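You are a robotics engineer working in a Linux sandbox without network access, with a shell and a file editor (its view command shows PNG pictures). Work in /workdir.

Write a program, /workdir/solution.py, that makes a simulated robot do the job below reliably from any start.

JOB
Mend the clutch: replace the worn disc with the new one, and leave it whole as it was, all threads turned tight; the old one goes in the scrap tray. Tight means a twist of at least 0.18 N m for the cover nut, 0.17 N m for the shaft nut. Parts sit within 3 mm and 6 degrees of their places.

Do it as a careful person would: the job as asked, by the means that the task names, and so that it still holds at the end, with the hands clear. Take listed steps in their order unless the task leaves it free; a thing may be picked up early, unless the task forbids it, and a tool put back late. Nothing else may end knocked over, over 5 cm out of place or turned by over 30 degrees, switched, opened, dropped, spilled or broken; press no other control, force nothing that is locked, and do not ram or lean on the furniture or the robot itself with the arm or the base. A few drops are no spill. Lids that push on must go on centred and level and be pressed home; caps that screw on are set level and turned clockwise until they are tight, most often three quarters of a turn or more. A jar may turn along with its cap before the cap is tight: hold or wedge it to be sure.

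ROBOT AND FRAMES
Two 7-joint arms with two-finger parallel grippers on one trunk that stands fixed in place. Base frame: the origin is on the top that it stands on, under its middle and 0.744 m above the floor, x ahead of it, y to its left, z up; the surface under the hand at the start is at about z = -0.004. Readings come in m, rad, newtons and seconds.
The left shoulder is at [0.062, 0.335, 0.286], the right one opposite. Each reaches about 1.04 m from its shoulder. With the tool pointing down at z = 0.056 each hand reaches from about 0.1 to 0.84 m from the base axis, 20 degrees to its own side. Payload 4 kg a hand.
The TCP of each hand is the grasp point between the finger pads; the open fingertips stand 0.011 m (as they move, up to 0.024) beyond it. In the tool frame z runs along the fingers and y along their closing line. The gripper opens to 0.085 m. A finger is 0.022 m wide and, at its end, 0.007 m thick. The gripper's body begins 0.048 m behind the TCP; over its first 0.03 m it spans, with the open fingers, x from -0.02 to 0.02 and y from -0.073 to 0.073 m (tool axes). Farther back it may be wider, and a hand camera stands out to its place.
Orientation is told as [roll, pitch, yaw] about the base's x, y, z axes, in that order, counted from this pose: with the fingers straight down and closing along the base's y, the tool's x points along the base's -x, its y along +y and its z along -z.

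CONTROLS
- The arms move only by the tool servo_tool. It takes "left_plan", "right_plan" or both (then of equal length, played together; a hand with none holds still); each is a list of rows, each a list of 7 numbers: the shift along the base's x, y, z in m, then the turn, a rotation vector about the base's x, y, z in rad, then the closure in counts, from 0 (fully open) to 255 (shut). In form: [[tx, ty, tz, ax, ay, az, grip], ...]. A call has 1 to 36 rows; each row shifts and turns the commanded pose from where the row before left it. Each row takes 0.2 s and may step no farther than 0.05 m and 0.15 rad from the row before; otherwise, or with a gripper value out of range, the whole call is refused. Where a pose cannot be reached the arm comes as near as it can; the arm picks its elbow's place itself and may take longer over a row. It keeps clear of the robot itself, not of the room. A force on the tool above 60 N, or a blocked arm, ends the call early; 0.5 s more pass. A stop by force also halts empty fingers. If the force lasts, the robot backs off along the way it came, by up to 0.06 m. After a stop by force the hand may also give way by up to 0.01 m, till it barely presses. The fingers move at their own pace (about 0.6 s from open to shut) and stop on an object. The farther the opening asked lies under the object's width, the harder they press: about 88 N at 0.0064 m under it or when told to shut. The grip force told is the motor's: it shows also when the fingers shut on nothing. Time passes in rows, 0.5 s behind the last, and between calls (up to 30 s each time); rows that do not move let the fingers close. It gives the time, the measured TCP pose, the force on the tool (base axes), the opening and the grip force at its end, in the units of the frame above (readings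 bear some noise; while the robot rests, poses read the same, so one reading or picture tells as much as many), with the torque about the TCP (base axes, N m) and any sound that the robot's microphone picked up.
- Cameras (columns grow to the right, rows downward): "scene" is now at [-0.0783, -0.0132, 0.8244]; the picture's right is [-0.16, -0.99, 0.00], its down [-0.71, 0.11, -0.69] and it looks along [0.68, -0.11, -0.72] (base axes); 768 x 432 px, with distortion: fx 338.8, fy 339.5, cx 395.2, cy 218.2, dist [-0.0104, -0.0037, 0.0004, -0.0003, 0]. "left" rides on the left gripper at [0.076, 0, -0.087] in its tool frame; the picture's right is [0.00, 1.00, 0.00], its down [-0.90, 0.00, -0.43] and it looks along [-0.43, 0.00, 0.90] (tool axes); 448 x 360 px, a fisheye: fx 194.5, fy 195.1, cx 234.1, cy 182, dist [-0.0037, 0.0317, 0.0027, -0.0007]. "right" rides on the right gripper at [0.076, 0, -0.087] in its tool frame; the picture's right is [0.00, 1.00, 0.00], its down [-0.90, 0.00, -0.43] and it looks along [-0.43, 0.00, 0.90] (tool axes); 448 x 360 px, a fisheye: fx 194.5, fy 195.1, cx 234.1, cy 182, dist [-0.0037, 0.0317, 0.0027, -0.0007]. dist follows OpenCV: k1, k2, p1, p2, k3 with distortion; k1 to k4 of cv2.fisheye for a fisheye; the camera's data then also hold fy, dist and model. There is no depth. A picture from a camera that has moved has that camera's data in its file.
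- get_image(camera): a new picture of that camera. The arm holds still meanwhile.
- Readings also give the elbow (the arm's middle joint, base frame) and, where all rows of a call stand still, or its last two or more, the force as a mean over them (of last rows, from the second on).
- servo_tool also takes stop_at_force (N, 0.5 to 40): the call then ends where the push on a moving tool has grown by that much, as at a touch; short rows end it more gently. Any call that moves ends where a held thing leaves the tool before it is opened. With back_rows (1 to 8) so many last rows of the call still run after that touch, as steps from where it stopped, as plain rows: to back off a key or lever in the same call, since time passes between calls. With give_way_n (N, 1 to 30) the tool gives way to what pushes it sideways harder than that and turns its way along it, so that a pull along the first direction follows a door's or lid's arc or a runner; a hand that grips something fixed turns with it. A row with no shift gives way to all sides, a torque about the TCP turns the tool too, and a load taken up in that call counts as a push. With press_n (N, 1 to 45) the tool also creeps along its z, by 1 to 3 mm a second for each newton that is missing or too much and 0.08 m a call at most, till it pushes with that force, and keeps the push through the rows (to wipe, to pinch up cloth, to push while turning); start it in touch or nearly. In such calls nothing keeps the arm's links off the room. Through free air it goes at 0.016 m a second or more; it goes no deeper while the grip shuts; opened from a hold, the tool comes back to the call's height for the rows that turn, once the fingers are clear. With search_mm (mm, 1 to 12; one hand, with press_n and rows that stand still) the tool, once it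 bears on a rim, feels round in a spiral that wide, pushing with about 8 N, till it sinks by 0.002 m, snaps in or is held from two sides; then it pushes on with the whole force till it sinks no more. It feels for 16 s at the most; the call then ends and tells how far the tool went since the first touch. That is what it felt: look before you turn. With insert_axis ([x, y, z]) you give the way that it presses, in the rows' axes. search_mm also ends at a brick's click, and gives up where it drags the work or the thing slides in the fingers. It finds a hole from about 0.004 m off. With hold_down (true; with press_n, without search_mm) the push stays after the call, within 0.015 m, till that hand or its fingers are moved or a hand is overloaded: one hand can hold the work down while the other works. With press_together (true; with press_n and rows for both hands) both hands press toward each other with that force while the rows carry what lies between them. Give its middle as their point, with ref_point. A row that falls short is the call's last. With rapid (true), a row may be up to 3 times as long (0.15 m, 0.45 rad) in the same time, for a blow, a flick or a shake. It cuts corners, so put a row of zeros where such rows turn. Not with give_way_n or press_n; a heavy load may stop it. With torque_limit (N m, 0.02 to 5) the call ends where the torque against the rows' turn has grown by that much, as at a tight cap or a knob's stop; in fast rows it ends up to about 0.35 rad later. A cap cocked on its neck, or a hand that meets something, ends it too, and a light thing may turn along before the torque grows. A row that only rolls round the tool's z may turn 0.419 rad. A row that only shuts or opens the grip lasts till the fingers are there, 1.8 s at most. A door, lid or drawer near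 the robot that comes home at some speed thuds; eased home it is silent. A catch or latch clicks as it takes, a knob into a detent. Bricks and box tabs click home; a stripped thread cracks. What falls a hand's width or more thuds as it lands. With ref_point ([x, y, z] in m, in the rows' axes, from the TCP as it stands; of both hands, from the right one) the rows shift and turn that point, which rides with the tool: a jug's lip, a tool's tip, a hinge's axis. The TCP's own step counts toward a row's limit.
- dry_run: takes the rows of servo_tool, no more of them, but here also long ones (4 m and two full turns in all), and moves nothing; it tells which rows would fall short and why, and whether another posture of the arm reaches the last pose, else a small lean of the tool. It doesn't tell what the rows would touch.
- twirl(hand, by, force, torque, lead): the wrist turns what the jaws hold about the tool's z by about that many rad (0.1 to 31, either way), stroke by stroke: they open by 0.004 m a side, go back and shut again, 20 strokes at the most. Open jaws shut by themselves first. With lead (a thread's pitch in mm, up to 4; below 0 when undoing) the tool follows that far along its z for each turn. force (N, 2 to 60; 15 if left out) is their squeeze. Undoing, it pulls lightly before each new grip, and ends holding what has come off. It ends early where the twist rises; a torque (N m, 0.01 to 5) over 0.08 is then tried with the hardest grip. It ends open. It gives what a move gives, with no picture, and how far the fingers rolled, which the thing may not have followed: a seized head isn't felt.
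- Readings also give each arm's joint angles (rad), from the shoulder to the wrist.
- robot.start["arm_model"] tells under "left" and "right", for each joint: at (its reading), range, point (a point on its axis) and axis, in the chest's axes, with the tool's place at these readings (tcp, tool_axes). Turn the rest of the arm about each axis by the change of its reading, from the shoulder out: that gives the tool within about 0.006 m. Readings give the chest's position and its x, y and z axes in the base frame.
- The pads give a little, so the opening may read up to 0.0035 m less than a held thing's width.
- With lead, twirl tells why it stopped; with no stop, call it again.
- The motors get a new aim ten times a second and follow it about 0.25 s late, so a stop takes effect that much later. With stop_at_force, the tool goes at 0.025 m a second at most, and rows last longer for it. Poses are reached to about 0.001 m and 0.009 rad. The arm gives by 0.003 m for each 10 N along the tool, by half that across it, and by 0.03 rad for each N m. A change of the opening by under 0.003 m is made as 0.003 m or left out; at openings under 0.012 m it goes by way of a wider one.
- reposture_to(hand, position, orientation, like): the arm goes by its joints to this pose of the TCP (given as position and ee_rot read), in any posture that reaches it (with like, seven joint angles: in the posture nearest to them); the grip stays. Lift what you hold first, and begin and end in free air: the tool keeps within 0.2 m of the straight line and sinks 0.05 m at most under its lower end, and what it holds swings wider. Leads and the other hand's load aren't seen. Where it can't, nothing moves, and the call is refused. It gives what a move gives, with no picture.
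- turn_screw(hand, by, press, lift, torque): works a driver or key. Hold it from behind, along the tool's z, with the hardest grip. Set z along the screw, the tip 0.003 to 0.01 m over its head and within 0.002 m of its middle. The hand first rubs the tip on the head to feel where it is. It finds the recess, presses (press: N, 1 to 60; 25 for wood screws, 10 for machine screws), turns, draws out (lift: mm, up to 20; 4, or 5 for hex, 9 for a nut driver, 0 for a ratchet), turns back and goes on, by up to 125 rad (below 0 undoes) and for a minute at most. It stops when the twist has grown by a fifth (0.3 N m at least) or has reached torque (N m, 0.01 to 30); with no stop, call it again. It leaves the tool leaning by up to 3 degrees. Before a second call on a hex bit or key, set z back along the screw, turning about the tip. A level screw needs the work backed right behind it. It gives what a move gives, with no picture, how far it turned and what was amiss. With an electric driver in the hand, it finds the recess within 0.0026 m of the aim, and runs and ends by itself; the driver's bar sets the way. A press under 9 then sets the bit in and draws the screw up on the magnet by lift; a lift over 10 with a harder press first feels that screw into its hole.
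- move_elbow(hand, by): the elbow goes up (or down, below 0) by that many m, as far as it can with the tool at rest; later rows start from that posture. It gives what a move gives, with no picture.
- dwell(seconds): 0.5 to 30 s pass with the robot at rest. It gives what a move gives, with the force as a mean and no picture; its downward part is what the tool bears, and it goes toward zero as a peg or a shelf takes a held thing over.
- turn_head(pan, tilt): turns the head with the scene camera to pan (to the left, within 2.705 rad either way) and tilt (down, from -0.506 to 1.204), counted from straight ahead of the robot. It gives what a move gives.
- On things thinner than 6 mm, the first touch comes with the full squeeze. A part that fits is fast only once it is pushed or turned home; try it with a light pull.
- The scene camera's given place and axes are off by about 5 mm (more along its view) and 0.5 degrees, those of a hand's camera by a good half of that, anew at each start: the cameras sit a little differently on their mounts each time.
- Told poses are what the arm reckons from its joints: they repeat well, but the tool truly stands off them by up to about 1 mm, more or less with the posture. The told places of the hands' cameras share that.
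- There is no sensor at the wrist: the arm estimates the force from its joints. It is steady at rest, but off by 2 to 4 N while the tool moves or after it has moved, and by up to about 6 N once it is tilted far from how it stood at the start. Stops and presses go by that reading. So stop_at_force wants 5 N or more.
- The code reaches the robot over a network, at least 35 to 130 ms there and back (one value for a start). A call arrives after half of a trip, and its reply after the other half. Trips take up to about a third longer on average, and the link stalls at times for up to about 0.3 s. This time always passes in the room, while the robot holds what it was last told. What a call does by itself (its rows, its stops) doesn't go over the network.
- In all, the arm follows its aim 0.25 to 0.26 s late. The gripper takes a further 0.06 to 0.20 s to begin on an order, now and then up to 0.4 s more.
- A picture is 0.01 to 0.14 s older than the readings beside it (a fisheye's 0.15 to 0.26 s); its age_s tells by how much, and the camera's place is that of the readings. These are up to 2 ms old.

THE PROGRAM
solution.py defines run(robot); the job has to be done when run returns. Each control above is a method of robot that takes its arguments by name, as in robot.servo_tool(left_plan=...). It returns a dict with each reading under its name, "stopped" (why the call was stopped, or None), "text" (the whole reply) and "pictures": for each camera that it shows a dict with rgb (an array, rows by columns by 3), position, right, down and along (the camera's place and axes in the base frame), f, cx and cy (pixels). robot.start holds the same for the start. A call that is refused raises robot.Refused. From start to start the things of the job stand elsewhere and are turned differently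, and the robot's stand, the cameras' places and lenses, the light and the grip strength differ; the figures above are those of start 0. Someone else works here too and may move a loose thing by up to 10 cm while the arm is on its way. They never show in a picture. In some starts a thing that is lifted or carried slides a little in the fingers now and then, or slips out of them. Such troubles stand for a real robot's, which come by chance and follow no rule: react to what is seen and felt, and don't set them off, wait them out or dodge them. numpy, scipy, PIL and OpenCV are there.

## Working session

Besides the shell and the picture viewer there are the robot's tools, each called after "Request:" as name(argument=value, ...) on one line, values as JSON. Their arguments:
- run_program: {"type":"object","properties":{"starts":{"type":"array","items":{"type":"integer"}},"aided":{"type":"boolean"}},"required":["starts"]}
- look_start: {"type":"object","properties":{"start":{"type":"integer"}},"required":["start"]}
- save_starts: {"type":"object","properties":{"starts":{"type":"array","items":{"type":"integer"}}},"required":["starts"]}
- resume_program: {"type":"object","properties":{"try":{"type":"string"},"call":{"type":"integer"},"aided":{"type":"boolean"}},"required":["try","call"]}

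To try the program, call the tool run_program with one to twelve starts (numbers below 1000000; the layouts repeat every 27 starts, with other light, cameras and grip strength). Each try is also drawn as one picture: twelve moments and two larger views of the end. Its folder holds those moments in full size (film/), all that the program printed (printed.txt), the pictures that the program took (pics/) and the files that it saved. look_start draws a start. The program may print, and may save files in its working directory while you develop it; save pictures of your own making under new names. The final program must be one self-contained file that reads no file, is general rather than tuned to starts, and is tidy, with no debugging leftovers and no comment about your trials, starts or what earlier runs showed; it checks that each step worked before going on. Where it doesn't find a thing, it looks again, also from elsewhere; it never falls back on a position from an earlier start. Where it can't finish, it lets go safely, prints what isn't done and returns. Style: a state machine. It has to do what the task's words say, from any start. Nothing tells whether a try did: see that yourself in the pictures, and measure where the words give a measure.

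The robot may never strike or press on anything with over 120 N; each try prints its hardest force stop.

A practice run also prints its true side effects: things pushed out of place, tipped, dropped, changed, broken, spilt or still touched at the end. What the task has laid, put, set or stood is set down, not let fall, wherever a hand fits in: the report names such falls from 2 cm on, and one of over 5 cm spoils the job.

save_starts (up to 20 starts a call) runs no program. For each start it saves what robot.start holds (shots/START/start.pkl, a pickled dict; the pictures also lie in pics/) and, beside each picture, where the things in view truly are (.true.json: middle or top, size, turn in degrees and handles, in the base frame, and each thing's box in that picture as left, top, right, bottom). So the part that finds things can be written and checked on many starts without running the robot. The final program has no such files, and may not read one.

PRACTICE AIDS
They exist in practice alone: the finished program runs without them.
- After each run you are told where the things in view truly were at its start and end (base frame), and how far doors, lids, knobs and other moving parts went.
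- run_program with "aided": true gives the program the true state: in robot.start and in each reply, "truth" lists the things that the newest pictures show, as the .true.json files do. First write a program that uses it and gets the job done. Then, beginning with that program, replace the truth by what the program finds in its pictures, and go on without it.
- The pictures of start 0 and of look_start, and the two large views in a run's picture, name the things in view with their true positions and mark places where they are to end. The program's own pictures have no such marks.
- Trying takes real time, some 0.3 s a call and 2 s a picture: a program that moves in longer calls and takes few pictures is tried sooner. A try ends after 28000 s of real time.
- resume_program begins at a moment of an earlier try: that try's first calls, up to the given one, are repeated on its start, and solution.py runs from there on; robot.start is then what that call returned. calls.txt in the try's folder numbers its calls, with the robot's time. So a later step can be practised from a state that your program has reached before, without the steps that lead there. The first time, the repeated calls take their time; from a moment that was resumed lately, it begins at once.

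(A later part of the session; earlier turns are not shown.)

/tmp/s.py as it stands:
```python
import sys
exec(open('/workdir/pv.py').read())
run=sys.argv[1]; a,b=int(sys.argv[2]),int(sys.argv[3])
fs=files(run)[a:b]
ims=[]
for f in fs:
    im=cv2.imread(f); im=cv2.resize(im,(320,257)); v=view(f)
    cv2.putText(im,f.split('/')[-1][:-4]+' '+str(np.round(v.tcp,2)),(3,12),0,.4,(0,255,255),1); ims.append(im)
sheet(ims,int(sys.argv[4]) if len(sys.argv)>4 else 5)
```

View /workdir/runs/046_start304/film.png

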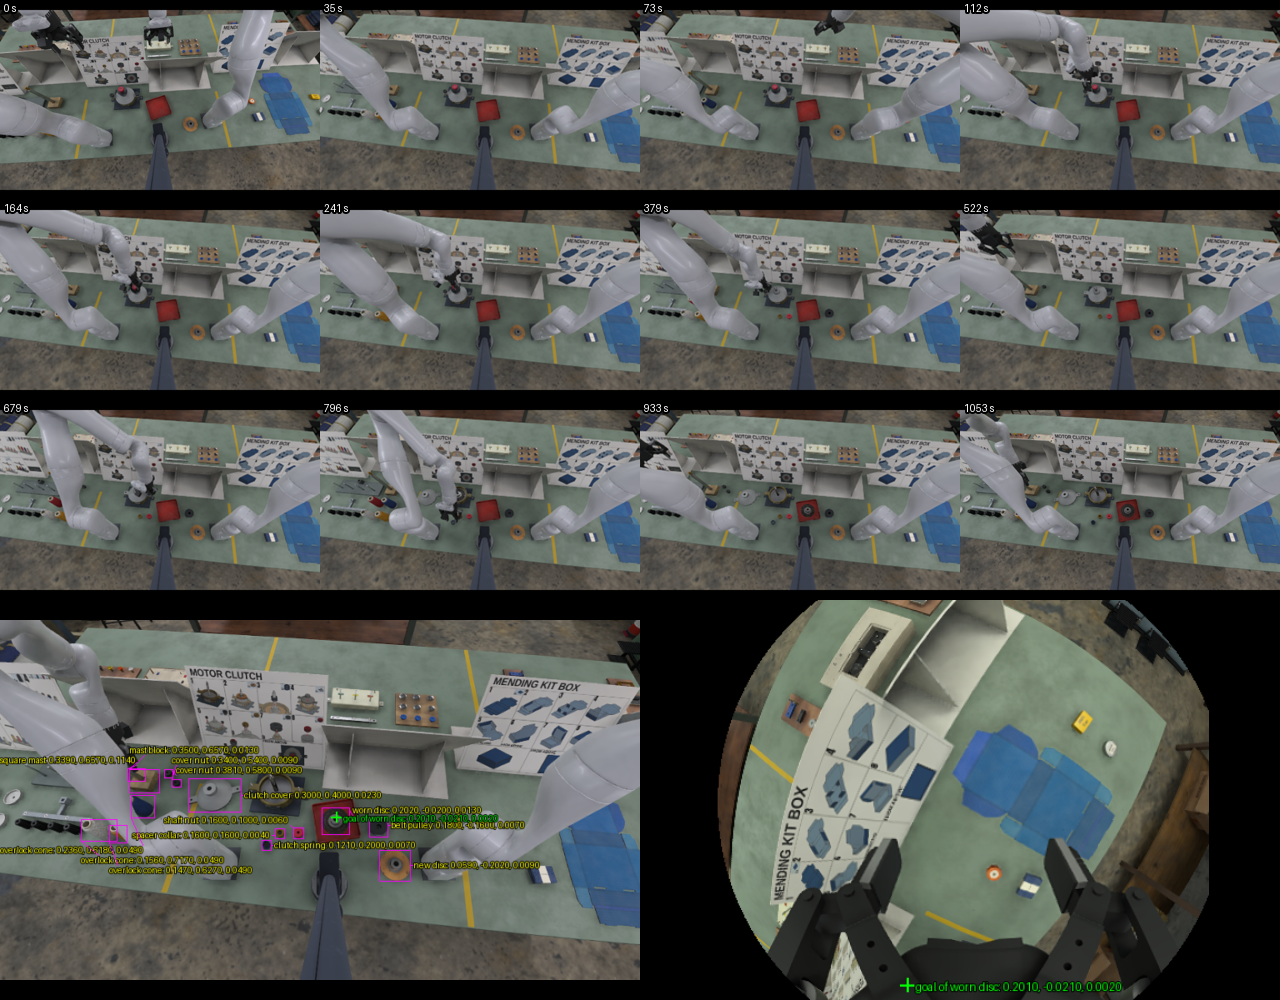

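```bash
cd /workdir && python3 /tmp/s.py 046_start304 -12 999 4; sed -n 326,690p solution.py
```

```text
class Room:
    """What stands on the bench: all space through which no camera has seen the bench's green."""

    CELL = 0.01

    def __init__(self, views, known):
        """Known are the things (place, radius) that are kept track of by themselves."""
        self.floor = level_grid([0.5, 0.0, 0.0], 0.65, 0.95, self.CELL)
        heights = np.arange(0.0, CLUTTER_TOP + 0.001, self.CELL)
        solid = np.ones((len(heights),) + self.floor.shape[:2], bool)
        tape = self.find_tape(views)
        for view in views:
            margin = cv2.distanceTransform(view.bare_bench(tape), cv2.DIST_L2, 3)
            for layer, height in zip(solid, heights):
                points = self.floor + height * UP
                distance = np.linalg.norm(points - view.origin, axis=-1)
                layer &= (view.sample(margin, points) - 1) * distance / view.lens["f"] < 0.002 + 0.006 * distance

        green = ndimage.binary_opening(~solid[0], iterations=2)
        bench = np.zeros(green.shape, np.uint8)
        cv2.fillConvexPoly(bench, cv2.convexHull(cv2.findNonZero(green.astype(np.uint8))), 1)
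        bench = ndimage.binary_erosion(bench, iterations=2)
        clutter = np.all([apart(self.floor, place) > radius for place, radius in known], axis=0)
        footed = ndimage.binary_dilation(solid[:5].all(0) & bench & clutter, iterations=2)
        self.top = (solid * heights[:, None, None]).max(0) * (footed & clutter)
        layers = np.arange(0.0, CLUTTER_TOP + 0.15, self.CELL)[:, None, None]
        self.distance = ndimage.distance_transform_edt((layers > self.top) | (self.top == 0)) * self.CELL
        self.bare = ndimage.distance_transform_edt(~(solid[0] & clutter) & bench) * self.CELL

    def find_tape(self, views):
        """The points of the lines that are taped on the bench: amber, long, and green on both sides."""
        amber, green = (sum(view.sample(view.masks[colour], self.floor) for view in views)
                        for colour in ("amber", "surely bench"))
        narrow = ndimage.binary_closing(green > 0.5, np.ones((5, 5))) & (amber > 1.2 + 1.5 * green)
        strips, _ = ndimage.label(narrow, np.ones((3, 3)))
        long = [max(side.stop - side.start for side in box) > 24 for box in ndimage.find_objects(strips)]
        return self.floor[np.array([False, *long])[strips]]

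    def cells(self, points):
        return np.moveaxis((points - self.floor[0, 0]) / self.CELL, -1, 0)

    def gap(self, points):
        """The distance from each point to the nearest thing in the map."""
        x, y, z = self.cells(points)
        return ndimage.map_coordinates(self.distance, [z, x, y], order=1, mode="nearest")

    def clearance(self, arm, poses, columns=(), load=None):
        """The least gap between the arm at each pose and the map, the robot's body or the columns.

        It is -1 where a pose is out of reach. The load is given by its radius and its depth under the TCP.
        """
        centres, radii, reached = arm.balls(poses)
        if load:
            rim = np.vstack([share * load[0] * unit(np.arange(10) * np.pi / 5) for share in (0.4, 1)])
            centres = np.concatenate([centres, poses[..., None, :3] + rim - load[1] * UP], -2)
            radii = np.concatenate([radii, np.zeros(len(rim))])
        body = (column_gap(centres, BODY) - radii).min(-1)
        things = (np.minimum(self.gap(centres), column_gap(centres, columns)) - radii).min(-1)
        return np.where(reached & (body > 0), np.minimum(body, things), -1.0)

    def as_far_as_free(self, arm, start, end):
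        """The pose between start and end up to which the arm keeps clear of things."""
        poses = arm.drawn_in(np.linspace(start, end, 15)[3:])
        return poses[np.cumprod(self.clearance(arm, poses[1:]) > 0).sum()]

    def free_radius(self, points):
        """How far the bench is bare around each point."""
        return ndimage.map_coordinates(self.bare, self.cells(points[None])[:2], order=1)[0]


# ---------------------------------------------------------------------------------- the arms
# A pose is [x, y, z, heading, tilt, roll] of the TCP: the fingers lean by tilt toward heading,
# and with no roll the hand's camera is on that side. More roll is counter-clockwise from above.

DOWN = np.diag([-1.0, 1.0, -1.0])
HAND_BALLS = np.array([(0, 0, -0.31, 0.048), (0, 0, -0.26, 0.042), (0, 0, -0.21, 0.04),
                       (0, 0, -0.16, 0.042), (0, 0, -0.11, 0.04), (0.076, 0, -0.087, 0.026),
                       (0, 0.045, -0.06, 0.028), (0, -0.045, -0.06, 0.028),
                       (0, 0.025, 0.0, 0.022), (0, -0.025, 0.0, 0.022)])


def tool_axes(poses):
    angles = np.stack([np.pi + poses[..., 5], -poses[..., 4], poses[..., 3]], -1)
    turns = Rotation.from_euler("zyz", angles.reshape(-1, 3)).as_matrix()
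    return (turns @ DOWN).reshape(poses.shape[:-1] + (3, 3))


def finger_line(poses):
    return unit(poses[..., 3]) * np.sin(poses[..., 4:5]) - UP * np.cos(poses[..., 4:5])


def changed(pose, rise=0.0, roll=0.0):
    return pose + np.array([0, 0, rise, 0, 0, roll])


def rolled(pose, roll):
    return changed(pose, roll=roll - pose[5])


class Slipped(Trouble):
    """What the hand held has left it."""


class Missing(Trouble):
    """A part is not where it was thought to be."""


class Arm:
    """One arm: its geometry, and its moves with checks on how they went."""

    def __init__(self, robot, side):
        self.robot, self.side, self.shoulder = robot, side, SHOULDERS[side]
        self.reply = robot.start
        self.aim, self.aim_axes = self.tcp, self.axes       # what the robot was last told
        self.pose = self.facing(self.tcp)
        self.opening = FULL_OPEN
        self.load = None                                    # width of what the fingers hold
        self.camera_error = np.zeros(6)                     # shift and turn, in the tool's axes

    def reading(self, name):
        return np.array(self.reply[f"{self.side}_{name}"], float)

    @property
    def tcp(self):
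        return self.reading("position")

    @property
    def axes(self):
        return Rotation.from_euler("xyz", self.reading("ee_rot")).as_matrix() @ DOWN

    def azimuth(self, points):
        line = np.asarray(points)[..., :3] - self.shoulder
        return np.arctan2(line[..., 1], line[..., 0])

    def facing(self, tcp, tilt=0.0):
        return np.array([*tcp, self.azimuth(tcp), tilt, 0.0])

    def aloft(self, distance, azimuth, tilt=0.0, height=SAFE_HEIGHT):
        """A pose above all clutter, counted from the shoulder."""
        return self.drawn_in(self.facing(self.shoulder * [1, 1, 0] + distance * unit(azimuth) + height * UP, tilt))

    def viewpoint(self, place):
        """A pose from which the hand's camera sees a place."""
        distance = max(apart(place, self.shoulder) - 0.08, 0.3)
        return self.aloft(distance, self.azimuth(place), np.clip(distance - 0.15, 0.0, 0.6), LOOKOUT)

    # Geometry, with the elbow up.

    def balls(self, poses):
        """Balls that enclose arm and hand (centres, radii), and whether each pose can be reached."""
        axes = tool_axes(poses)
        wrist = poses[..., :3] - WRIST_TO_TCP * axes[..., 2]
        span = np.linalg.norm(wrist - self.shoulder, axis=-1, keepdims=True)
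        along = (wrist - self.shoulder) / span
        across = UP - along * along[..., 2:]
        across /= np.linalg.norm(across, axis=-1, keepdims=True)
        foot = (UPPER_ARM ** 2 - FOREARM ** 2 + span ** 2) / (2 * span)
        elbow = self.shoulder + foot * along + np.sqrt(np.maximum(UPPER_ARM ** 2 - foot ** 2, 0)) * across
        straight = ((wrist - elbow) * axes[..., 2]).sum(-1) > FOREARM * np.cos(WRIST_BEND)
        ahead = abs(self.azimuth(wrist)) < 1.9
        reached = (span[..., 0] > REACH[0]) & (span[..., 0] < REACH[1] + 1e-4) & straight & ahead
        links = [self.shoulder + t * (elbow - self.shoulder) for t in (0.55, 0.7, 0.85, 1.0)]
        links += [elbow + t * (wrist - elbow) for t in np.arange(1, 8) / 8]
        hand = poses[..., None, :3] + HAND_BALLS[:, :3] @ np.swapaxes(axes, -1, -2)
        radii = np.concatenate([[0.048] * 4, np.linspace(0.047, 0.04, 7), HAND_BALLS[:, 3]])
        return np.concatenate([np.stack(links, -2), hand], -2), radii, reached

    def joints(self, poses):
        """The joint angles of the usual posture, for a hand that faces away from the shoulder."""
        x, y, z = np.moveaxis(poses[..., :3] - WRIST_TO_TCP * finger_line(poses) - self.shoulder, -1, 0)
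        span = np.clip(np.sqrt(x * x + y * y + z * z), *REACH)
        elbow = np.arccos((span ** 2 - UPPER_ARM ** 2 - FOREARM ** 2) / (2 * UPPER_ARM * FOREARM))
        lift = np.arctan2(np.hypot(x, y), z) - np.arctan2(FOREARM * np.sin(elbow), UPPER_ARM + FOREARM * np.cos(elbow))
        swing = np.arctan2(y, x) * (1 if self.side == "right" else -1)
        return [swing, lift, 0, elbow, 0, np.pi - poses[..., 4] - lift - elbow, 0]

    def to_polar(self, pose):
        """The pose with x and y replaced by the wrist's distance and azimuth from the shoulder."""
        wrist = pose[..., :3] - WRIST_TO_TCP * finger_line(pose)
        return np.concatenate([np.stack([apart(wrist, self.shoulder), self.azimuth(wrist)], -1), pose[..., 2:]], -1)

    def from_polar(self, polar):
        """The reverse of to_polar, with the hand drawn in where it would be out of reach."""
        hand = WRIST_TO_TCP * finger_line(polar)
        rise = polar[..., 2] - hand[..., 2] - self.shoulder[2]
        outward, down = (hand * unit(polar[..., 1])).sum(-1), -hand[..., 2]
        bend = np.arccos(np.maximum(np.cos(WRIST_BEND - 0.02) * WRIST_TO_TCP / np.hypot(outward, down), -1))
        slope = np.minimum(bend + np.arctan2(outward, down), np.pi) - np.pi / 2     # the forearm's steepest
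        bent = FOREARM * np.cos(slope) + np.sqrt(np.maximum(UPPER_ARM ** 2 - (rise - FOREARM * np.sin(slope)) ** 2, 0))
        stretched = np.sqrt(np.maximum(REACH[1] ** 2 - rise ** 2, 0))
        radius = np.min([polar[..., 0], stretched, np.where(rise > REACH[1] * np.sin(slope), bent, np.inf)], axis=0)
        tcp = self.shoulder + radius[..., None] * unit(polar[..., 1]) + hand
        return np.concatenate([tcp[..., :2], polar[..., 2:]], -1)

    def drawn_in(self, pose):
        return self.from_polar(self.to_polar(pose))

    def legs(self, goal, height, shortcut=0.0):
        """The way to goal by rising to height, swinging across and sinking, in runs of poses.

        A shortcut of one makes the swing straight. Great turns come in short runs, as the elbow strays in them.
        """
        start, end = self.to_polar(self.pose), self.to_polar(goal)
        corners = [start, changed(start, height - start[2]), changed(end, height - end[2]), end]
        legs = []
        for a, b in zip(corners, corners[1:]):
            for count in range(2, 200):
                leg = self.from_polar(np.linspace(a, b, count + 1))
                if a is corners[1]:
                    leg += shortcut * (np.linspace(leg[0], leg[-1], count + 1) - leg)
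                shift, turn = self.steps(leg[:, :3], tool_axes(leg))
                if (np.linalg.norm(shift, axis=1).max() < 0.04 and np.linalg.norm(turn, axis=1).max() < 0.13
                        and abs(a - b)[3:].max() < 0.2 * count):
                    break
            if abs(a - b).max() > 1e-4:
                turn = abs((a - b) @ [0, -1, 0, 1, 0, 1])
                legs += np.array_split(leg[1:], 4 if abs(a - b)[4] > 0.9 else int(turn / 1.3) + 1)
        return legs

    @staticmethod
    def steps(places, axes):
        turns = axes[1:] @ np.swapaxes(axes[:-1], 1, 2)
        return np.diff(places, axis=0), Rotation.from_matrix(turns).as_rotvec()

    # Moves.

    def send(self, shifts, turns, way=None, **options):
        """Plays rows, which lead through the poses of way. Returns whether they were cut short."""
        closure = float(np.clip(255 * (1 - self.opening / FULL_OPEN), 0, 255))
        for first in range(0, len(shifts), 36):
            rows = np.hstack([shifts, turns])[first:first + 36]
            plan = [[*map(float, row), closure] for row in rows]
            self.reply = self.robot.servo_tool(**{f"{self.side}_plan": plan}, **options)
            self.aim = self.aim + rows[:, :3].sum(0)
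            for row in rows:
                self.aim_axes = Rotation.from_rotvec(row[3:]).as_matrix() @ self.aim_axes
            leaning = "leant on" in self.reply["text"] and rows[:, 2].sum() < 0
            short = bool(self.reply["stopped"]) or leaning or not self.arrives()
            if self.load and not self.holds(self.load):
                self.load = None
                self.take_stock(way)
                raise Slipped("it slipped out of the fingers")
            if short and "stop_at_force" in options:
                self.aim[2] = self.pose[2] = self.tcp[2]
            elif short or "press_n" in options:
                self.take_stock(way)
            if short:
                return True
        return False

    def arrives(self):
        """Whether the tool gets to its aim. A stretched arm is given time to stop swinging."""
        if np.linalg.norm(self.aim - self.tcp) > 0.008:
            self.reply = self.robot.dwell(seconds=1.5)
        return np.linalg.norm(self.aim - self.tcp) <= 0.008 and abs(self.aim_axes - self.axes).max() < 0.25

    def take_stock(self, way=None):
        """After a stop the robot's aim is where the tool has got to, on its way."""
        self.aim, self.aim_axes = self.tcp, self.axes
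        if way is not None:
            misfit = np.linalg.norm(way[:, :3] - self.tcp, axis=1) + abs(tool_axes(way) - self.axes).max((1, 2))
            self.pose = way[misfit.argmin()]
        turn = tool_axes(self.pose).T @ self.axes
        self.pose = changed(np.append(self.tcp, self.pose[3:]), roll=np.arctan2(-turn[1, 0], turn[0, 0]))

    def follow(self, poses):
        """Goes through poses in free air. The robot's aim drifts, so our note of it is drawn toward the tool."""
        steps = self.steps(np.vstack([self.aim, poses[:, :3]]), np.vstack([[self.aim_axes], tool_axes(poses)]))
        rows = (np.linalg.norm(steps, axis=-1).T / LONGEST_ROW).max(1).astype(int) + 1
        if self.send(*np.repeat(steps / rows[:, None], rows, axis=1), np.vstack([self.pose, poses])):
            raise Trouble(f"the {self.side} arm could not go on")
        self.pose = poses[-1].copy()
        shift, turn = self.steps(np.array([self.aim, self.tcp]), np.array([self.aim_axes, self.axes]))
        self.aim = self.aim + shift[0] * [0.25, 0.25, 0.5]
        self.aim_axes = Rotation.from_rotvec(0.25 * turn[0]).as_matrix() @ self.aim_axes

    def line(self, pose, step=0.035):
        count = max(np.linalg.norm(pose[:3] - self.pose[:3]) / step, abs(pose - self.pose)[3:].sum() / 0.12)
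        self.follow(np.linspace(self.pose, pose, int(count) + 2)[1:])

    def nudge(self, rise):
        """Pulls or pushes lightly, as the arm gives."""
        self.pose = changed(self.pose, rise)
        self.send([rise * UP], np.zeros((1, 3)))

    def creep(self, height, force=7.0):
        """Goes gently straight up or down to height. Returns whether it met something."""
        rise = height - self.pose[2]
        count = min(int(abs(rise) / 0.005) + 1, 36)
        self.pose = changed(self.pose, rise)
        return self.send(np.tile(UP * rise / count, (count, 1)), np.zeros((count, 3)), stop_at_force=force)

    def feel_for_hole(self):
        self.wait(rows=2, press_n=8, search_mm=4, insert_axis=[0, 0, -1])

    def roll(self, angle, rise=0.0, step=0.2):
        """Rolls an upright hand about its own axis, slowly enough for the wrist to do it alone."""
        count = int(abs(angle) / step) + 1
        axis = np.tile(-self.aim_axes[:, 2] / count, (count, 1))
        self.pose = changed(self.pose, rise, angle)
        if self.send(axis * rise, axis * angle):
            raise Trouble(f"the {self.side} hand could not turn")

    def wait(self, rows=1, **options):
        return self.send(np.zeros((rows, 3)), np.zeros((rows, 3)), **options)

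    def open(self, opening):
        self.load, self.opening = None, min(opening, FULL_OPEN)
        self.wait()

    def grip(self, width, squeeze):
        """Shuts on a thing of that width. The more squeeze, the harder."""
        self.opening = width - squeeze
        for _ in range(2):
            self.wait()
            if self.holds(width):
                return
        raise Missing("the fingers did not find it")

    def close_on(self, least):
        """Shuts on a thing that is at least so wide, and returns its width."""
        self.opening = least - LIGHT
        self.wait(rows=4)
        if self.reading("finger_force") < 5:
            raise Missing("the fingers did not find it")
        return float(self.reading("opening"))

    def holds(self, width):
        return self.reading("finger_force") > 5 and -0.0042 < self.reading("opening") - width < 0.004

    def raise_elbow(self):
        """Puts the elbow back on top if it has drifted aside."""
        for allowed in (0.045, 0.08):
            if np.linalg.norm(self.balls(self.pose)[0][3] - self.reading("elbow")) > allowed:
                self.reply = self.robot.move_elbow(hand=self.side, by=0.2)

    @property
    def twisted(self):
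        """Whether the upper arm or the forearm has turned round, which leaves the joints little play."""
        joints = abs(self.reading("joint angles"))
        return joints[2] > 1.3 or joints[4] > 2.1

    def rise(self):
        """Straight up above all clutter, from wherever the arm starts."""
        rise = max(SAFE_HEIGHT - self.tcp[2], 0.0)
        count = int(rise / 0.04) + 2
        self.send(np.tile(UP * rise / count, (count, 1)), np.zeros((count, 3)))

    def unfold(self, pose):
        """Goes through free air into the elbow-up posture at pose."""
        self.reply = self.robot.reposture_to(
            hand=self.side, position=pose[:3].tolist(), like=[float(q) for q in self.joints(pose)],
            orientation=Rotation.from_matrix(tool_axes(pose) @ DOWN).as_euler("xyz").tolist())
        self.take_stock(pose[None])

    def look(self):
        """A picture from the hand's camera, placed with what is known of the camera's error."""
        self.wait()
        view = View(self.robot.get_image(camera=self.side)["pictures"][self.side])
        view.mount(self.axes, self.camera_error)
        view.hide_fingers(self.tcp, self.reading("opening"))
        return view


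# ---------------------------------------------------------------------------------- the parts
```

```bash
cd /workdir && sed -n 1405,1673p solution.py
```

```text
        self.withdraw()

    # ---- Looking.

    def look(self, arm):
        view = arm.look()
        view.name_colours(self.green[arm.side])
        return view

    def tour(self, arm, stops):
        """Pictures from above the clutter at stops, which are mirrored for the right arm."""
        views = []
        for x, y in stops:
            self.fly(arm, arm.drawn_in(arm.facing([x, y * np.sign(arm.shoulder[1]), 0.38], 0.55)))
            views.append(arm.look())
        self.fly(arm, self.rest_pose(arm))
        return views

    def inspect(self, part, view):
        """Sees from close by where exactly a loose part is, and how it lies."""
        grid = level_grid(part.place, part.radius + 0.04, part.radius + 0.04, 0.002)
        too_far = 2.0 * (apart(grid, part.place) > 0.018)
        part.tipped = False
        place, score = match_rings([view], part.rings, grid, too_far)
        if part.troubled and part in self.cover_nuts and shows_sleeve(view, place, part) != part.on_its_head:
            part.note_turned_over()
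            place, score = match_rings([view], part.rings, grid, too_far)
        place = view.fit_circles(place, part.circles, 0.005)
        if part.troubled and part.small and not (score > 0.62 and lies_flat(view, place, part)):
            if part.on_its_head:
                part.note_turned_over()
            part.tipped = True
            place, score = match_rings([view], part.rings, grid, too_far)
        if score < (0.9 if part.tipped else 0.62):
            raise Missing("it is not where it was")
        part.place = place

    def likeness(self, part, views, grid):
        """How much the part seems to lie at each place of a grid where nothing else is known to be."""
        scores = []
        for lying in part.attitudes:
            bench = np.max([ring_scores([view], [("bench", 1.0, *lying.face)], grid) for view in views], axis=0)
            was_there = (ring_scores(self.views, lying.rings, grid) > 0.6) & (part is not self.new_disc)
            scores.append(ring_scores(views, lying.rings, grid) - np.maximum(bench - 0.6, 0)
                          - 0.5 * was_there - 0.1 * lying.tipped)
        taken = (self.room_around(part, grid) < 0.004) | (self.tray.gap(grid) < 0.008) & (part.colour == "red")
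        hemmed_in = self.room.gap(grid + 0.03 * UP) < 0.005
        return np.max(scores, axis=0) - 2.0 * taken - 0.25 * hemmed_in

    def look_for(self, likeness, around):
        """The place of a thing near around, looked for from ever more sides."""
        views, grid = [], level_grid(around, 0.6, 0.6, 0.003)
        for x, y in SEARCH:
            point = np.clip(around + (x, y, 0), [0.25, -0.8, -1], [0.9, 0.8, 1])
            arm = self.arm
            if not arm.load:
                if apart(point, arm.shoulder) > apart(point, self.other(arm).shoulder) + 0.15:
                    arm = self.use(self.other(arm))
                arm.open(FULL_OPEN)
            self.travel(arm, arm.viewpoint(point))
            views.append(self.look(arm))
            scores = likeness(views, grid) - 0.25 * apart(grid, around)
            scores -= sum(0.15 * (apart(grid, place) < 0.018) for place in self.mistaken)
            if len(views) > 1 and scores.max() > 1.12 - 0.07 * len(views):
                return grid.reshape(-1, 3)[scores.argmax()]
        raise Trouble("it is nowhere to be seen")

    # ---- Planning.

    def on_bench(self, point):
        return np.array([point[0], point[1], self.axis[2]])

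    def columns(self, but=None, clutch=True):
        """The tall things that are not in the map."""
        z, columns = self.axis[2], []
        if clutch:
            shapes = [(self.axis, 0.03, NUT_TOP), (self.axis, 0.066, COVER_NUT_TOP)]
            shapes += [(nut.home, 0.02, COVER_NUT_TOP) for nut in self.cover_nuts]
            columns += [(*place[:2], radius, z + top * self.size) for place, radius, top in shapes]
        for part in self.parts:
            place = part.place if part.state == "loose" else part.spot
            if part is not but and part.height > 0.03 and place is not None:
                columns.append((*place[:2], part.width / 2, z + part.height))
        return columns

    def best_pose(self, part, grasp, places, as_now=False):
        """For each place, the roomiest pose in which grasp holds the part there, and its cost.

        With as_now, the hand keeps its heading if it can.
        """
        arm, tilt = grasp
        places = np.asarray(places)
        poses = part.grasp(places[..., None, :], arm.azimuth(places)[..., None] + SWINGS * (tilt != 0), tilt)
        poses[..., 5] = np.clip(SWINGS, -1.3, 2.2) * (tilt == 0)
        trials = [poses] + [arm.drawn_in(changed(poses, rise)) for rise in (HOVER, 0.12, 0.18)]
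        trials += [changed(poses, roll=-np.pi / 2)] * (tilt == 0)
        on_bench = bool(np.all(places[..., 2] < self.axis[2] + 0.02))
        room = self.room.clearance(arm, np.stack(trials), self.columns(but=part, clutch=on_bench)).min(0)
        if on_bench and (part.ears or not part.flared):
            outermost = max(part.ears - 0.008, part.radius + 0.011) * unit(poses[..., 3] + poses[..., 5] + np.pi / 2)
            free = np.minimum(*(self.room_around(part, places[..., None, :] + way * outermost) for way in (-1, 1)))
            room = np.minimum(room, 2 * free - 0.03 if part.ears else free + 0.008)
        cost = np.maximum(GOOD_CLEARANCE - room, 0) ** 2 / GOOD_CLEARANCE
        cost = cost + 0.002 * (abs(SWINGS) + abs(tilt - part.tilt)) + 0.05 * WINDING * (tilt == TIPPING)
        for pose in self.blocked:
            cost = cost + 0.012 * ((apart(poses, pose) < 0.02) & (abs(poses - pose)[..., 3:] @ [1, 3, 1] < 0.6))
        if as_now:
            cost = cost + 0.05 * abs(poses - arm.pose)[..., 3:].sum(-1)
        best = cost.argmin(-1)[..., None]
        return np.take_along_axis(poses, best[..., None], -2)[..., 0, :], np.take_along_axis(cost, best, -1)[..., 0]

    def room_around(self, part, points):
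        """How far it is from points on the bench, or in the tray, to anything but the part."""
        gaps = [self.room.free_radius(points), abs(self.tray.gap(points))]
        gaps += [box_gap(points, self.axis, self.stud_angle, half_sides) for half_sides in FOOTPRINT * self.size]
        gaps += [apart(points, other.place) - other.radius
                 for other in self.parts if other is not part and other.state in ("loose", "scrapped")]
        return np.min(gaps, axis=0)

    def gap_to_parts(self, part, spots):
        """The gap between the part at spots and the other parts, or the room that is kept for them."""
        gaps = [apart(spots, self.axis) - 0.1 * self.size]
        for other in self.parts:
            place = other.place if other.state == "loose" else other.spot
            if other is not part and place is not None:
                gaps.append(apart(spots, place) - other.extent)
        return np.min(gaps, axis=0) - part.extent

    def free_spots(self, part):
        """Places on the bare bench with room for the part and for fingers around it."""
        spots = level_grid([0.56, 0.0, self.axis[2]], 0.44, 0.8, 0.02).reshape(-1, 3)
        margin = 0.012 if part.flared else 0.026
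        return spots[(self.room.free_radius(spots) > max(part.radius + 0.012, 0.045))
                     & (self.tray.gap(spots) > part.extent + margin) & (self.gap_to_parts(part, spots) > margin)]

    def spot_costs(self, part, grasp, spots):
        arm, tilt = grasp
        costs = np.full(len(spots), np.inf)
        near = apart(spots, arm.shoulder) < REACH[1] - 0.012 + WRIST_TO_TCP * abs(np.sin(tilt))
        costs[near] = self.best_pose(part, grasp, spots[near])[1] if near.any() else []
        for pose in self.blocked:
            costs += 0.1 * (apart(spots, pose) < part.extent + 0.05)
        cramped = np.maximum(0.065 - self.room.free_radius(spots), 0)
        crowded = np.maximum(0.06 - self.gap_to_parts(part, spots), 0) * (not part.flared)
        hidden = np.maximum(0.06 - self.room.gap(np.linspace(spots, self.axis, 12) + 0.16 * UP).min(0), 0)
        return costs + 0.012 * apart(spots, self.axis) + 0.5 * cramped + 0.03 * crowded + 0.2 * hidden

    def parking_spot(self, part, grasp):
        spots = self.free_spots(part)
        shared = apart(spots, self.other(grasp[0]).shoulder) < 0.95      # kept free for handing over
        costs = self.spot_costs(part, grasp, spots) + 0.01 * shared * (grasp[0] is self.worker)
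        if grasp != (self.worker, part.tilt):
            costs += np.minimum(self.spot_costs(part, (self.worker, part.tilt), spots), 2 * RELAY)
        if min(costs, default=np.inf) > TOO_COSTLY:
            raise Trouble("there is no room to put it down")
        return spots[costs.argmin()]

    def grasp_for(self, part):
        """The best grasp to pick a part up with, given what is to be done with it."""
        costs, wanted = self.grasp_costs(part, part.place), self.agenda[0][1]
        if part.tipped or part.on_its_head or wanted == "loose":
            costs += [0.02 * (tilt != 0 and part.tipped) + 0.01 * (arm is not self.worker) for arm, tilt in self.grasps]
            cost, grasp = costs.min(), self.grasps[costs.argmin()]
        else:
            cost, grasp, _ = self.route(part, costs, wanted)
        if cost > TOO_COSTLY:
            raise Missing("it is out of reach")
        return grasp

    def grasp_costs(self, part, place):
        return np.array([self.best_pose(part, grasp, place)[1] for grasp in self.grasps])

    def only(self, grasp):
        return np.array([0.0 if other == grasp else np.inf for other in self.grasps])

    def route(self, part, starts, wanted):
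        """How to get a part fitted or scrapped, given the cost of having it in each grasp.

        Returns the cost, the grasp, and the spot where it is to be put down for another grasp, if it is.
        """
        ends = self.grasp_costs(part, self.tray.middle) if wanted == "scrapped" else self.only((self.worker, part.tilt))
        onward, spots = ends, self.free_spots(part)
        toll = RELAY * (1 if part.tilt else 3)
        if (starts + ends).min() > toll and len(spots):
            there = np.array([self.spot_costs(part, grasp, spots) for grasp in self.grasps])
            for _ in range(2):
                by_spot = there + (there + onward[:, None]).min(0) + toll
                onward = np.minimum(ends, by_spot.min(1))
        best = (starts + onward).argmin()
        spot = None if onward[best] == ends[best] else spots[by_spot[best].argmin()]
        return starts[best] + onward[best], self.grasps[best], spot

    # ---- Travelling.

    def other(self, arm):
        return self.arms[1 - self.arms.index(arm)]

    def use(self, arm):
        """Makes way for an arm."""
        if self.arm is not arm:
            self.rest(self.other(arm))
        self.arm = arm
        return arm

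    @staticmethod
    def rest_pose(arm):
        return arm.aloft(0.53, 1.15 * np.sign(arm.shoulder[1]), 0.3)

    def rest(self, arm):
        if apart(arm.pose, self.rest_pose(arm)) > 0.02:
            self.travel(arm, self.rest_pose(arm))

    @staticmethod
    def fly(arm, goal):
        """Moves above all clutter."""
        for leg in arm.legs(goal, max(arm.pose[2], goal[2])):
            arm.follow(leg)
            arm.raise_elbow()

    def travel(self, arm, goal):
        """Goes to a pose. An arm that has wound itself up is unwound first; an empty one also on arriving."""
        arm.raise_elbow()
        for _ in range(2):
            if arm.twisted:
                self.unwind(arm)
            self.cross(arm, goal)
            if arm.load or not arm.twisted:
                return

    def unwind(self, arm):
        """Brings an arm into its usual posture above all clutter, which is easiest with the upper arm upright."""
        if arm.pose[2] < LOOKOUT - 0.01:
            self.fly(arm, arm.drawn_in(changed(arm.pose, SAFE_HEIGHT - arm.pose[2])))
        for pose in (arm.aloft(FOREARM + 0.05, arm.to_polar(arm.pose)[1]), self.rest_pose(arm)):
            try:
                return arm.unfold(pose)
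            except self.robot.Refused as refusal:
                print(f"unwinding the {arm.side} arm: {refusal}")

    def cross(self, arm, goal):
        """Goes to a pose by the best of some ways."""
        lowest = max(arm.pose[2], goal[2])
        ways = [arm.legs(goal, height, shortcut)
                for height in np.arange(lowest, max(lowest, SAFE_HEIGHT) + 0.001, 0.025)
                for shortcut in ((0.0, 0.5, 1.0, 1.5) if arm.load else (0.0,))]
        costs = [self.way_cost(arm, np.vstack([*legs, goal])) for legs in ways]
        if min(costs) == np.inf:
            raise Trouble("there is no way for the arm")
        for leg in ways[np.argmin(costs)]:
            arm.follow(leg)
            arm.raise_elbow()

    def way_cost(self, arm, poses):
        """A good way is low and keeps clear of things.

        With a load it also leads over bare bench and keeps the upper arm off upright, where the arm winds up.
        """
        cost, load = 0.004 * poses[:, 2].max(), None
        if arm.load:
            load = (self.part.extent, self.part.grasp(np.zeros(3), 0.0, self.grasp[1])[2])
            over_things = self.room.free_radius(poses[1:, :3]) < 0.02
            cost = 4 * cost + apart(poses[1:], poses[:-1]) @ (0.001 + 0.03 * over_things)
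            cost += 0.02 * max(0.12 - arm.joints(poses)[1].min(), 0)
        room = self.room.clearance(arm, poses, self.columns(but=self.part), load)
        return cost + (np.maximum(GOOD_CLEARANCE - room, 0) ** 2).sum() if room.min() > -0.5 else np.inf


def run(robot):
    Job(robot).run()
```

View /workdir/v/a.png

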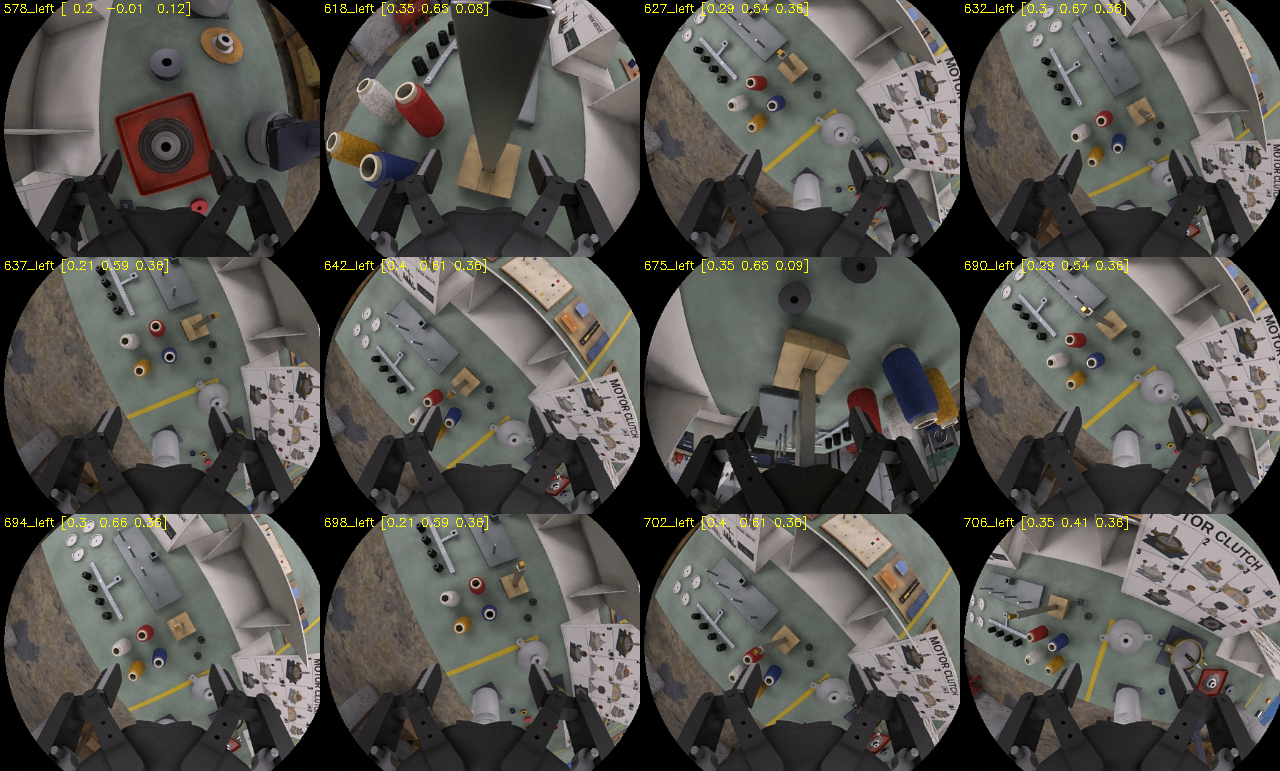

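```bash
cd /workdir && sed -n 86,232p solution.py && sed -n 693,814p solution.py
```

```text
# ---------------------------------------------------------------------------------- pictures

BENCH_GRID = level_grid([0.5, 0.0, 0.0], 0.5, 0.8, 0.01)


class View:
    """One picture with its camera, and its colours told relative to the bench's green."""

    def __init__(self, picture):
        self.lens = picture
        self.mount(np.eye(3), np.zeros(6))
        rgb = picture["rgb"].astype(np.float32)
        self.sharp = np.log(cv2.GaussianBlur(rgb, (0, 0), 0.6) + 12)
        red, green, blue = np.moveaxis(np.log(cv2.GaussianBlur(rgb, (0, 0), 1.2) + 2), -1, 0)
        self.tone = np.dstack([red - green, blue - green, (red + green + blue) / 3])
        self.seen = np.ones(rgb.shape[:2], np.uint8)
        self.masks = {}

    def mount(self, tool, error):
        """Places the camera where it is told to be, but for a shift and a turn in the tool's axes."""
        told = np.array([self.lens["right"], self.lens["down"], self.lens["along"]], float)
        self.tool = tool
        self.origin = self.lens["position"] + tool @ error[:3]
        self.axes = told @ Rotation.from_rotvec(tool @ error[3:]).as_matrix().T

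    def project(self, points):
        x, y, z = np.moveaxis((points - self.origin) @ self.axes.T, -1, 0)
        lens, k = self.lens, self.lens["dist"]
        if lens["model"] == "fisheye":
            r = np.maximum(np.hypot(x, y), 1e-9)
            angle = np.minimum(np.arctan2(r, z), 1.6)
            gain = angle * np.polyval([*k[::-1], 1], angle ** 2) / r
        else:
            z = np.maximum(z, 0.5 * np.hypot(x, y) + 1e-9)
            gain = np.polyval([k[4], k[1], k[0], 1], (x * x + y * y) / (z * z)) / z
        return np.stack([lens["cx"] + lens["f"] * x * gain, lens["cy"] + lens["fy"] * y * gain], -1)

    def sample(self, image, points):
        """The image's values where the points appear; zero outside of it."""
        pixels = self.project(points).astype(np.float32).reshape(-1, points.shape[-2], 2)
        values = cv2.remap(image, pixels, None, cv2.INTER_LINEAR)
        return values.reshape(points.shape[:-1] + image.shape[2:])

    def hide_fingers(self, tcp, opening):
        """Leaves out what the camera's own gripper covers."""
        for side in (-1, 1):
            outline = [(opening / 2, finger_tip(opening)), (opening / 2 + 0.011, finger_tip(opening)),
                       (opening / 2 + 0.022, -0.015), (0.07, -0.055), (0.0, -0.055)]
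            corners = [(x, side * y, z) for x in (-0.014, 0.016) for y, z in outline]
            pixels = self.project(tcp + np.array(corners) @ self.tool.T).astype(np.int32)
            cv2.fillConvexPoly(self.seen, cv2.convexHull(pixels), 0)

    def name_colours(self, green):
        """Sorts the pixels by colour, given the tone that the bench has in this camera."""
        a, b, light = np.moveaxis(self.tone - green, -1, 0)
        lit = (self.tone[..., 2] > 2.6) & (self.seen > 0)
        sheen = 0.12 * np.clip(light, 0.0, 0.55) * (abs(a - b) < 0.06)      # the bench is paler where it shines
        bench = (a + b < 0.08 + 0.6 * sheen) & (a + b > -0.3) & (abs(a - b) < 0.14) & (light > -1.5) & (light < 1.0)
        strength, hue = np.hypot(a - 0.09, b - 0.1), np.degrees(np.arctan2(b - 0.1, a - 0.09))
        amber = (strength > 0.2) & (hue > -105) & (hue < -32) & ~bench
        masks = {"bench": bench,
                 "surely bench": bench & (cv2.GaussianBlur((a + b - 0.035 - sheen) * bench, (0, 0), 3) < 0),
                 "red": (strength > 0.3) & (hue > -32) & (hue < 35),
                 "amber": amber,
                 "yellow": amber & (hue < -55) & (light > -0.55),
                 "blue": (strength > 0.22) & (hue > 70) & (hue < 170),
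                 "grey": (strength < 0.35) & ~bench,
                 "black": (strength < 0.35) & ~bench & (light < -0.3),
                 "black or brass": ((strength < 0.35) & ~bench | amber) & (light < -0.3)}
        self.masks = {name: (mask & lit).astype(np.float32) for name, mask in masks.items()}

    def share(self, colour, middle, half_side):
        """How much of a small level square has a colour."""
        return self.sample(self.masks[colour], level_grid(middle, half_side, half_side, 0.001)).mean()

    def bare_bench(self, tape):
        """The pixels that show the bench or the tape on it."""
        taped = np.zeros_like(self.seen)
        for point, pixel in zip(tape, self.project(tape).round().astype(int).tolist()):
            cv2.circle(taped, pixel, int(0.012 * self.lens["f"] / np.linalg.norm(point - self.origin)) + 4, 1, -1)
        taped &= cv2.dilate(self.masks["amber"], np.ones((5, 5))) > 0
        return taped | (self.masks["surely bench"] > 0)

    def edge_strength(self, centres, circles):
        """How well circles (radius, height) around each centre lie on edges of the picture."""
        outward = unit(np.linspace(0, 2 * np.pi, 36, endpoint=False))
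        pixel = np.linalg.norm(centres.reshape(-1, 3)[0] - self.origin) / self.lens["f"]
        total = 0.0
        for radius, height in circles:
            inner, outer = (self.sample(self.sharp, centres[..., None, :] + height * UP + r * outward)
                            for r in (radius - 0.8 * pixel, radius + 0.8 * pixel))
            step = np.linalg.norm(outer - inner, axis=-1)
            total = total + (step / (step + 0.5)).mean(-1)
        return total / len(circles)

    def fit_circles(self, guess, circles, reach):
        """The centre within reach of guess, and as high, where the circles fit best."""
        for half, step in ((reach, 0.0008), (0.001, 0.0001)):
            centres = level_grid(guess, half, half, step).reshape(-1, 3)
            guess = centres[self.edge_strength(centres, circles).argmax()]
        return guess


def bench_tone(views):
    """The tone of the bench in one camera: the greenest of the colours that cover much of it."""
    tones = np.concatenate([view.sample(view.tone, BENCH_GRID).reshape(-1, 3) for view in views])
    tones = tones[tones[:, 2] > 3.4]
    counts, edges, _ = np.histogram2d(*tones[:, :2].T, bins=60, range=[(-0.6, 0.3)] * 2)
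    counts = ndimage.gaussian_filter(counts, 1)
    peaks = np.argwhere((counts == ndimage.maximum_filter(counts, 5)) & (counts > 0.2 * counts.max()))
    tone = edges[peaks[peaks.sum(1).argmin()]] + (edges[1] - edges[0]) / 2
    for _ in range(3):
        green = np.median(tones[apart(tones, tone) < 0.04], axis=0)
        tone = green[:2]
    return green


def ring_scores(views, rings, grid):
    """How well a pattern shows at each point of a level grid, in the two best views.

    The pattern is a list of rings (colour, weight, inner radius, outer radius, height).
    """
    step = apart(grid[0, 0], grid[0, 1])
    scores = np.zeros((len(views),) + grid.shape[:2], np.float32)
    for colour, weight, inner, outer, height in rings:
        radii = apart(level_grid(np.zeros(3), outer, outer, step), np.zeros(3))
        kernel = ((radii >= inner) & (radii <= outer)).astype(np.float32)
        for score, view in zip(scores, views):
            shown = view.sample(view.masks[colour], grid + height * UP)
            score += weight * cv2.filter2D(shown, -1, kernel / kernel.sum(), borderType=cv2.BORDER_CONSTANT)
    return np.sort(scores, axis=0)[-2:].mean(0)


def match_rings(views, rings, grid, handicap=0.0):
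    """Where on the grid a pattern shows best: (place, score)."""
    scores = ring_scores(views, rings, grid) - handicap
    return grid.reshape(-1, 3)[scores.argmax()], float(scores.max())


CLUTCH_RINGS = [("red", 0.7, 0.003, 0.012, 0.136), ("red", -1.0, 0.022, 0.04, 0.136),
                ("grey", 0.3, 0.03, 0.055, 0.06), ("amber", -0.5, 0.0, 0.045, 0.1),
                ("bench", -0.5, 0.0, 0.05, 0.06), ("bench", 0.3, 0.11, 0.14, 0.0)]
SHAFT_NUT_FACE, COVER_NUT_FACE = [(0.0153, 0.0), (0.0042, 0.0)], [(0.0124, 0.0), (0.003, 0.0)]
TRAY_RINGS = [("red", 1.0, 0.0, 0.066, 0.01), ("red", -1.0, 0.105, 0.125, 0.01)]


@dataclass
class Part:
    """A round part. Heights count from its foot, and a place is the middle of its foot."""

    name: str
    colour: str
    seat: float                 # height of its foot above the bench when it is fitted
    height: float
    width: float                # of its top, where the fingers take it
    bore: float                 # radius
    floor: float                # the fingers stay above this height
    skirt: float = 0.0          # radius of its lower part, if that is not as wide as its top
    ears: float = 0.0           # how far ears stand out from its axis
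    slack: float = 0.006        # it is in place when it has sunk to within this of its seat
    tilt: float = 0.0           # of the tool, to take it off or to fit it
    pitch: float = 0.0
    state: str = "fitted"       # or askew (on the clutch, but not right), started, held, loose, lost, found, scrapped
    troubled: bool = False      # whether a step with it has failed, so that it may lie any way
    tipped: bool = False        # whether it lies on its side
    home: np.ndarray = None
    place: np.ndarray = None
    last_seen: np.ndarray = None
    spot: np.ndarray = None     # room on the bench that is kept for it

    def scaled(self, size):
        lengths = ("seat", "height", "width", "bore", "floor", "skirt", "ears", "slack")
        return replace(self, **{name: size * getattr(self, name) for name in lengths})

    @property
    def radius(self):
        return max(self.width / 2, self.skirt)

    @property
    def extent(self):
        return max(self.radius, self.ears)

    @property
    def small(self):
        return bool(self.radius < 0.02)

    @property
    def flared(self):
        return bool(self.skirt > self.width / 2)

    @property
    def on_its_head(self):
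        return self.flared and self.pitch > 0

    def note_turned_over(self):
        self.width, self.skirt = 2 * self.skirt, self.width / 2

    @property
    def circles(self):
        """The round edges that show from above, as (radius, height)."""
        return [(self.width / 2, self.height), (self.bore, self.height)] + [(self.skirt, SKIRT)] * self.flared

    @property
    def face(self):
        """A ring that it covers, seen from any side: inner radius, outer radius and height."""
        if self.tipped:
            return 0.0, 0.3 * self.height, self.radius
        inner, height = (self.skirt / 2, SKIRT) if self.flared else (self.bore - 0.001, 0.7 * self.height)
        return inner, 0.9 * self.radius, height

    @property
    def rings(self):
        """The pattern that it makes on the bench, on the bench's tape or in the tray."""
        face, around = self.face, (self.radius + 0.007, self.radius + 0.016, self.face[2])
        sleeve_shows = self.colour == "black" and (self.tipped or self.on_its_head)
        rings = [("black or brass" if sleeve_shows else self.colour, 0.5, *face)]
        for ground in {"bench", "red"} - {self.colour}:
            rings += [(ground, -1.0, *face), (ground, 0.7, *around)]
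        if self.colour != "amber":
            rings += [("yellow", -0.5, *face), ("yellow", 0.6, *around)]
        elif not self.tipped:
            rings.append(("yellow", -0.6, 0.0, 0.5 * self.bore, self.height))
        return rings

    @property
    def attitudes(self):
        """The part as it may lie: on a face or, if it is small, on its side."""
        return [replace(self, tipped=False)] + [replace(self, tipped=True)] * self.small

    def grasp(self, places, headings, tilt):
        """The poses in which the fingers hold it at places."""
        poses = np.zeros(np.shape(headings) + (6,))
        poses[..., 3], poses[..., 4] = headings, tilt
        beyond = np.sign(tilt) * max(0.003, 0.0064 * abs(tilt))
        floor = self.radius - 0.01 if self.tipped else self.floor
        tips = places + UP * (floor + FINGER_WIDTH / 2 * abs(np.sin(tilt))) + beyond * unit(headings)
        poses[..., :3] = tips - finger_tip(self.width) * finger_line(poses)
        return poses


SKIRT = 0.006                   # thickness of the discs' flanges and of the cover's edge
COVER_NUT = Part("cover nut", "black", 0.0545, 0.021, 0.026, 0.003, 0.0115, skirt=0.0074, slack=0.0085, pitch=0.001)
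NEW_DISC = Part("new disc", "amber", 0.036, 0.022, 0.032, 0.008, 0.008, skirt=0.047, tilt=LEAN, state="loose")
STACK = [Part("shaft nut", "red", 0.128, 0.016, 0.032, 0.0043, 0.004, slack=0.0108, pitch=0.00125),
         Part("pulley", "black", 0.110, 0.018, 0.058, 0.008, 0.004, tilt=0.3),
         Part("spacer", "amber", 0.098, 0.012, 0.028, 0.008, 0.002, tilt=0.3),
         COVER_NUT, COVER_NUT,
         Part("cover", "grey", 0.048, 0.050, 0.0436, 0.008, 0.040, skirt=0.062, ears=0.091, slack=0.003),
         Part("spring", "blue", 0.058, 0.018, 0.026, 0.0102, 0.002, tilt=LEAN),
         replace(NEW_DISC, name="worn disc", colour="grey", state="fitted")]


# ---------------------------------------------------------------------------------- the job

# Where the left hand stops to survey the bench, and where it stops next if that was not enough.
TOUR = [(0.42, 0.42), (0.70, 0.45), (0.72, 0.12), (0.48, 0.10), (0.27, 0.13)]
SECOND_TOUR = [(0.22, 0.62), (0.55, 0.68), (0.85, 0.30), (0.85, 0.0), (0.60, 0.25), (0.30, 0.33)]
# Where a lost thing is looked for, counted from where it last was.
SEARCH = [(0, -0.07), (0, 0.07), (-0.12, 0), (0.12, 0), (0, -0.25), (0, 0.25), (-0.3, 0.15), (-0.3, -0.15)]
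# The headings, counted from the line from the shoulder, and the tilts that are tried for a grasp.
SWINGS = np.radians([0, 15, -15, 30, -30, 50, -50, 75, -75, 100, -100, 125, -125])
WINDING = (SWINGS != 0) & (abs(SWINGS) < 1.2)       # those at which a steep tilt winds the wrist up
TILTS = [-0.5, -0.35, 0.0, 0.2, 0.3, 0.38, LEAN, 0.54, 0.61, 0.68, 0.75, 0.85]

MEETING = np.array([0.45, 0.0, 0.46])       # where one hand gives a part to the other
TIPPING = 1.2                               # a part on its side falls on its face when tilted this far
HOVER = 0.055                               # height over a grasp from which the hand takes a last look
RELAY, TOO_COSTLY = 0.012, 0.4              # planning costs; a pose that only just keeps clear costs 0.03
PATIENCE = 12                               # failures with one part that are borne
```

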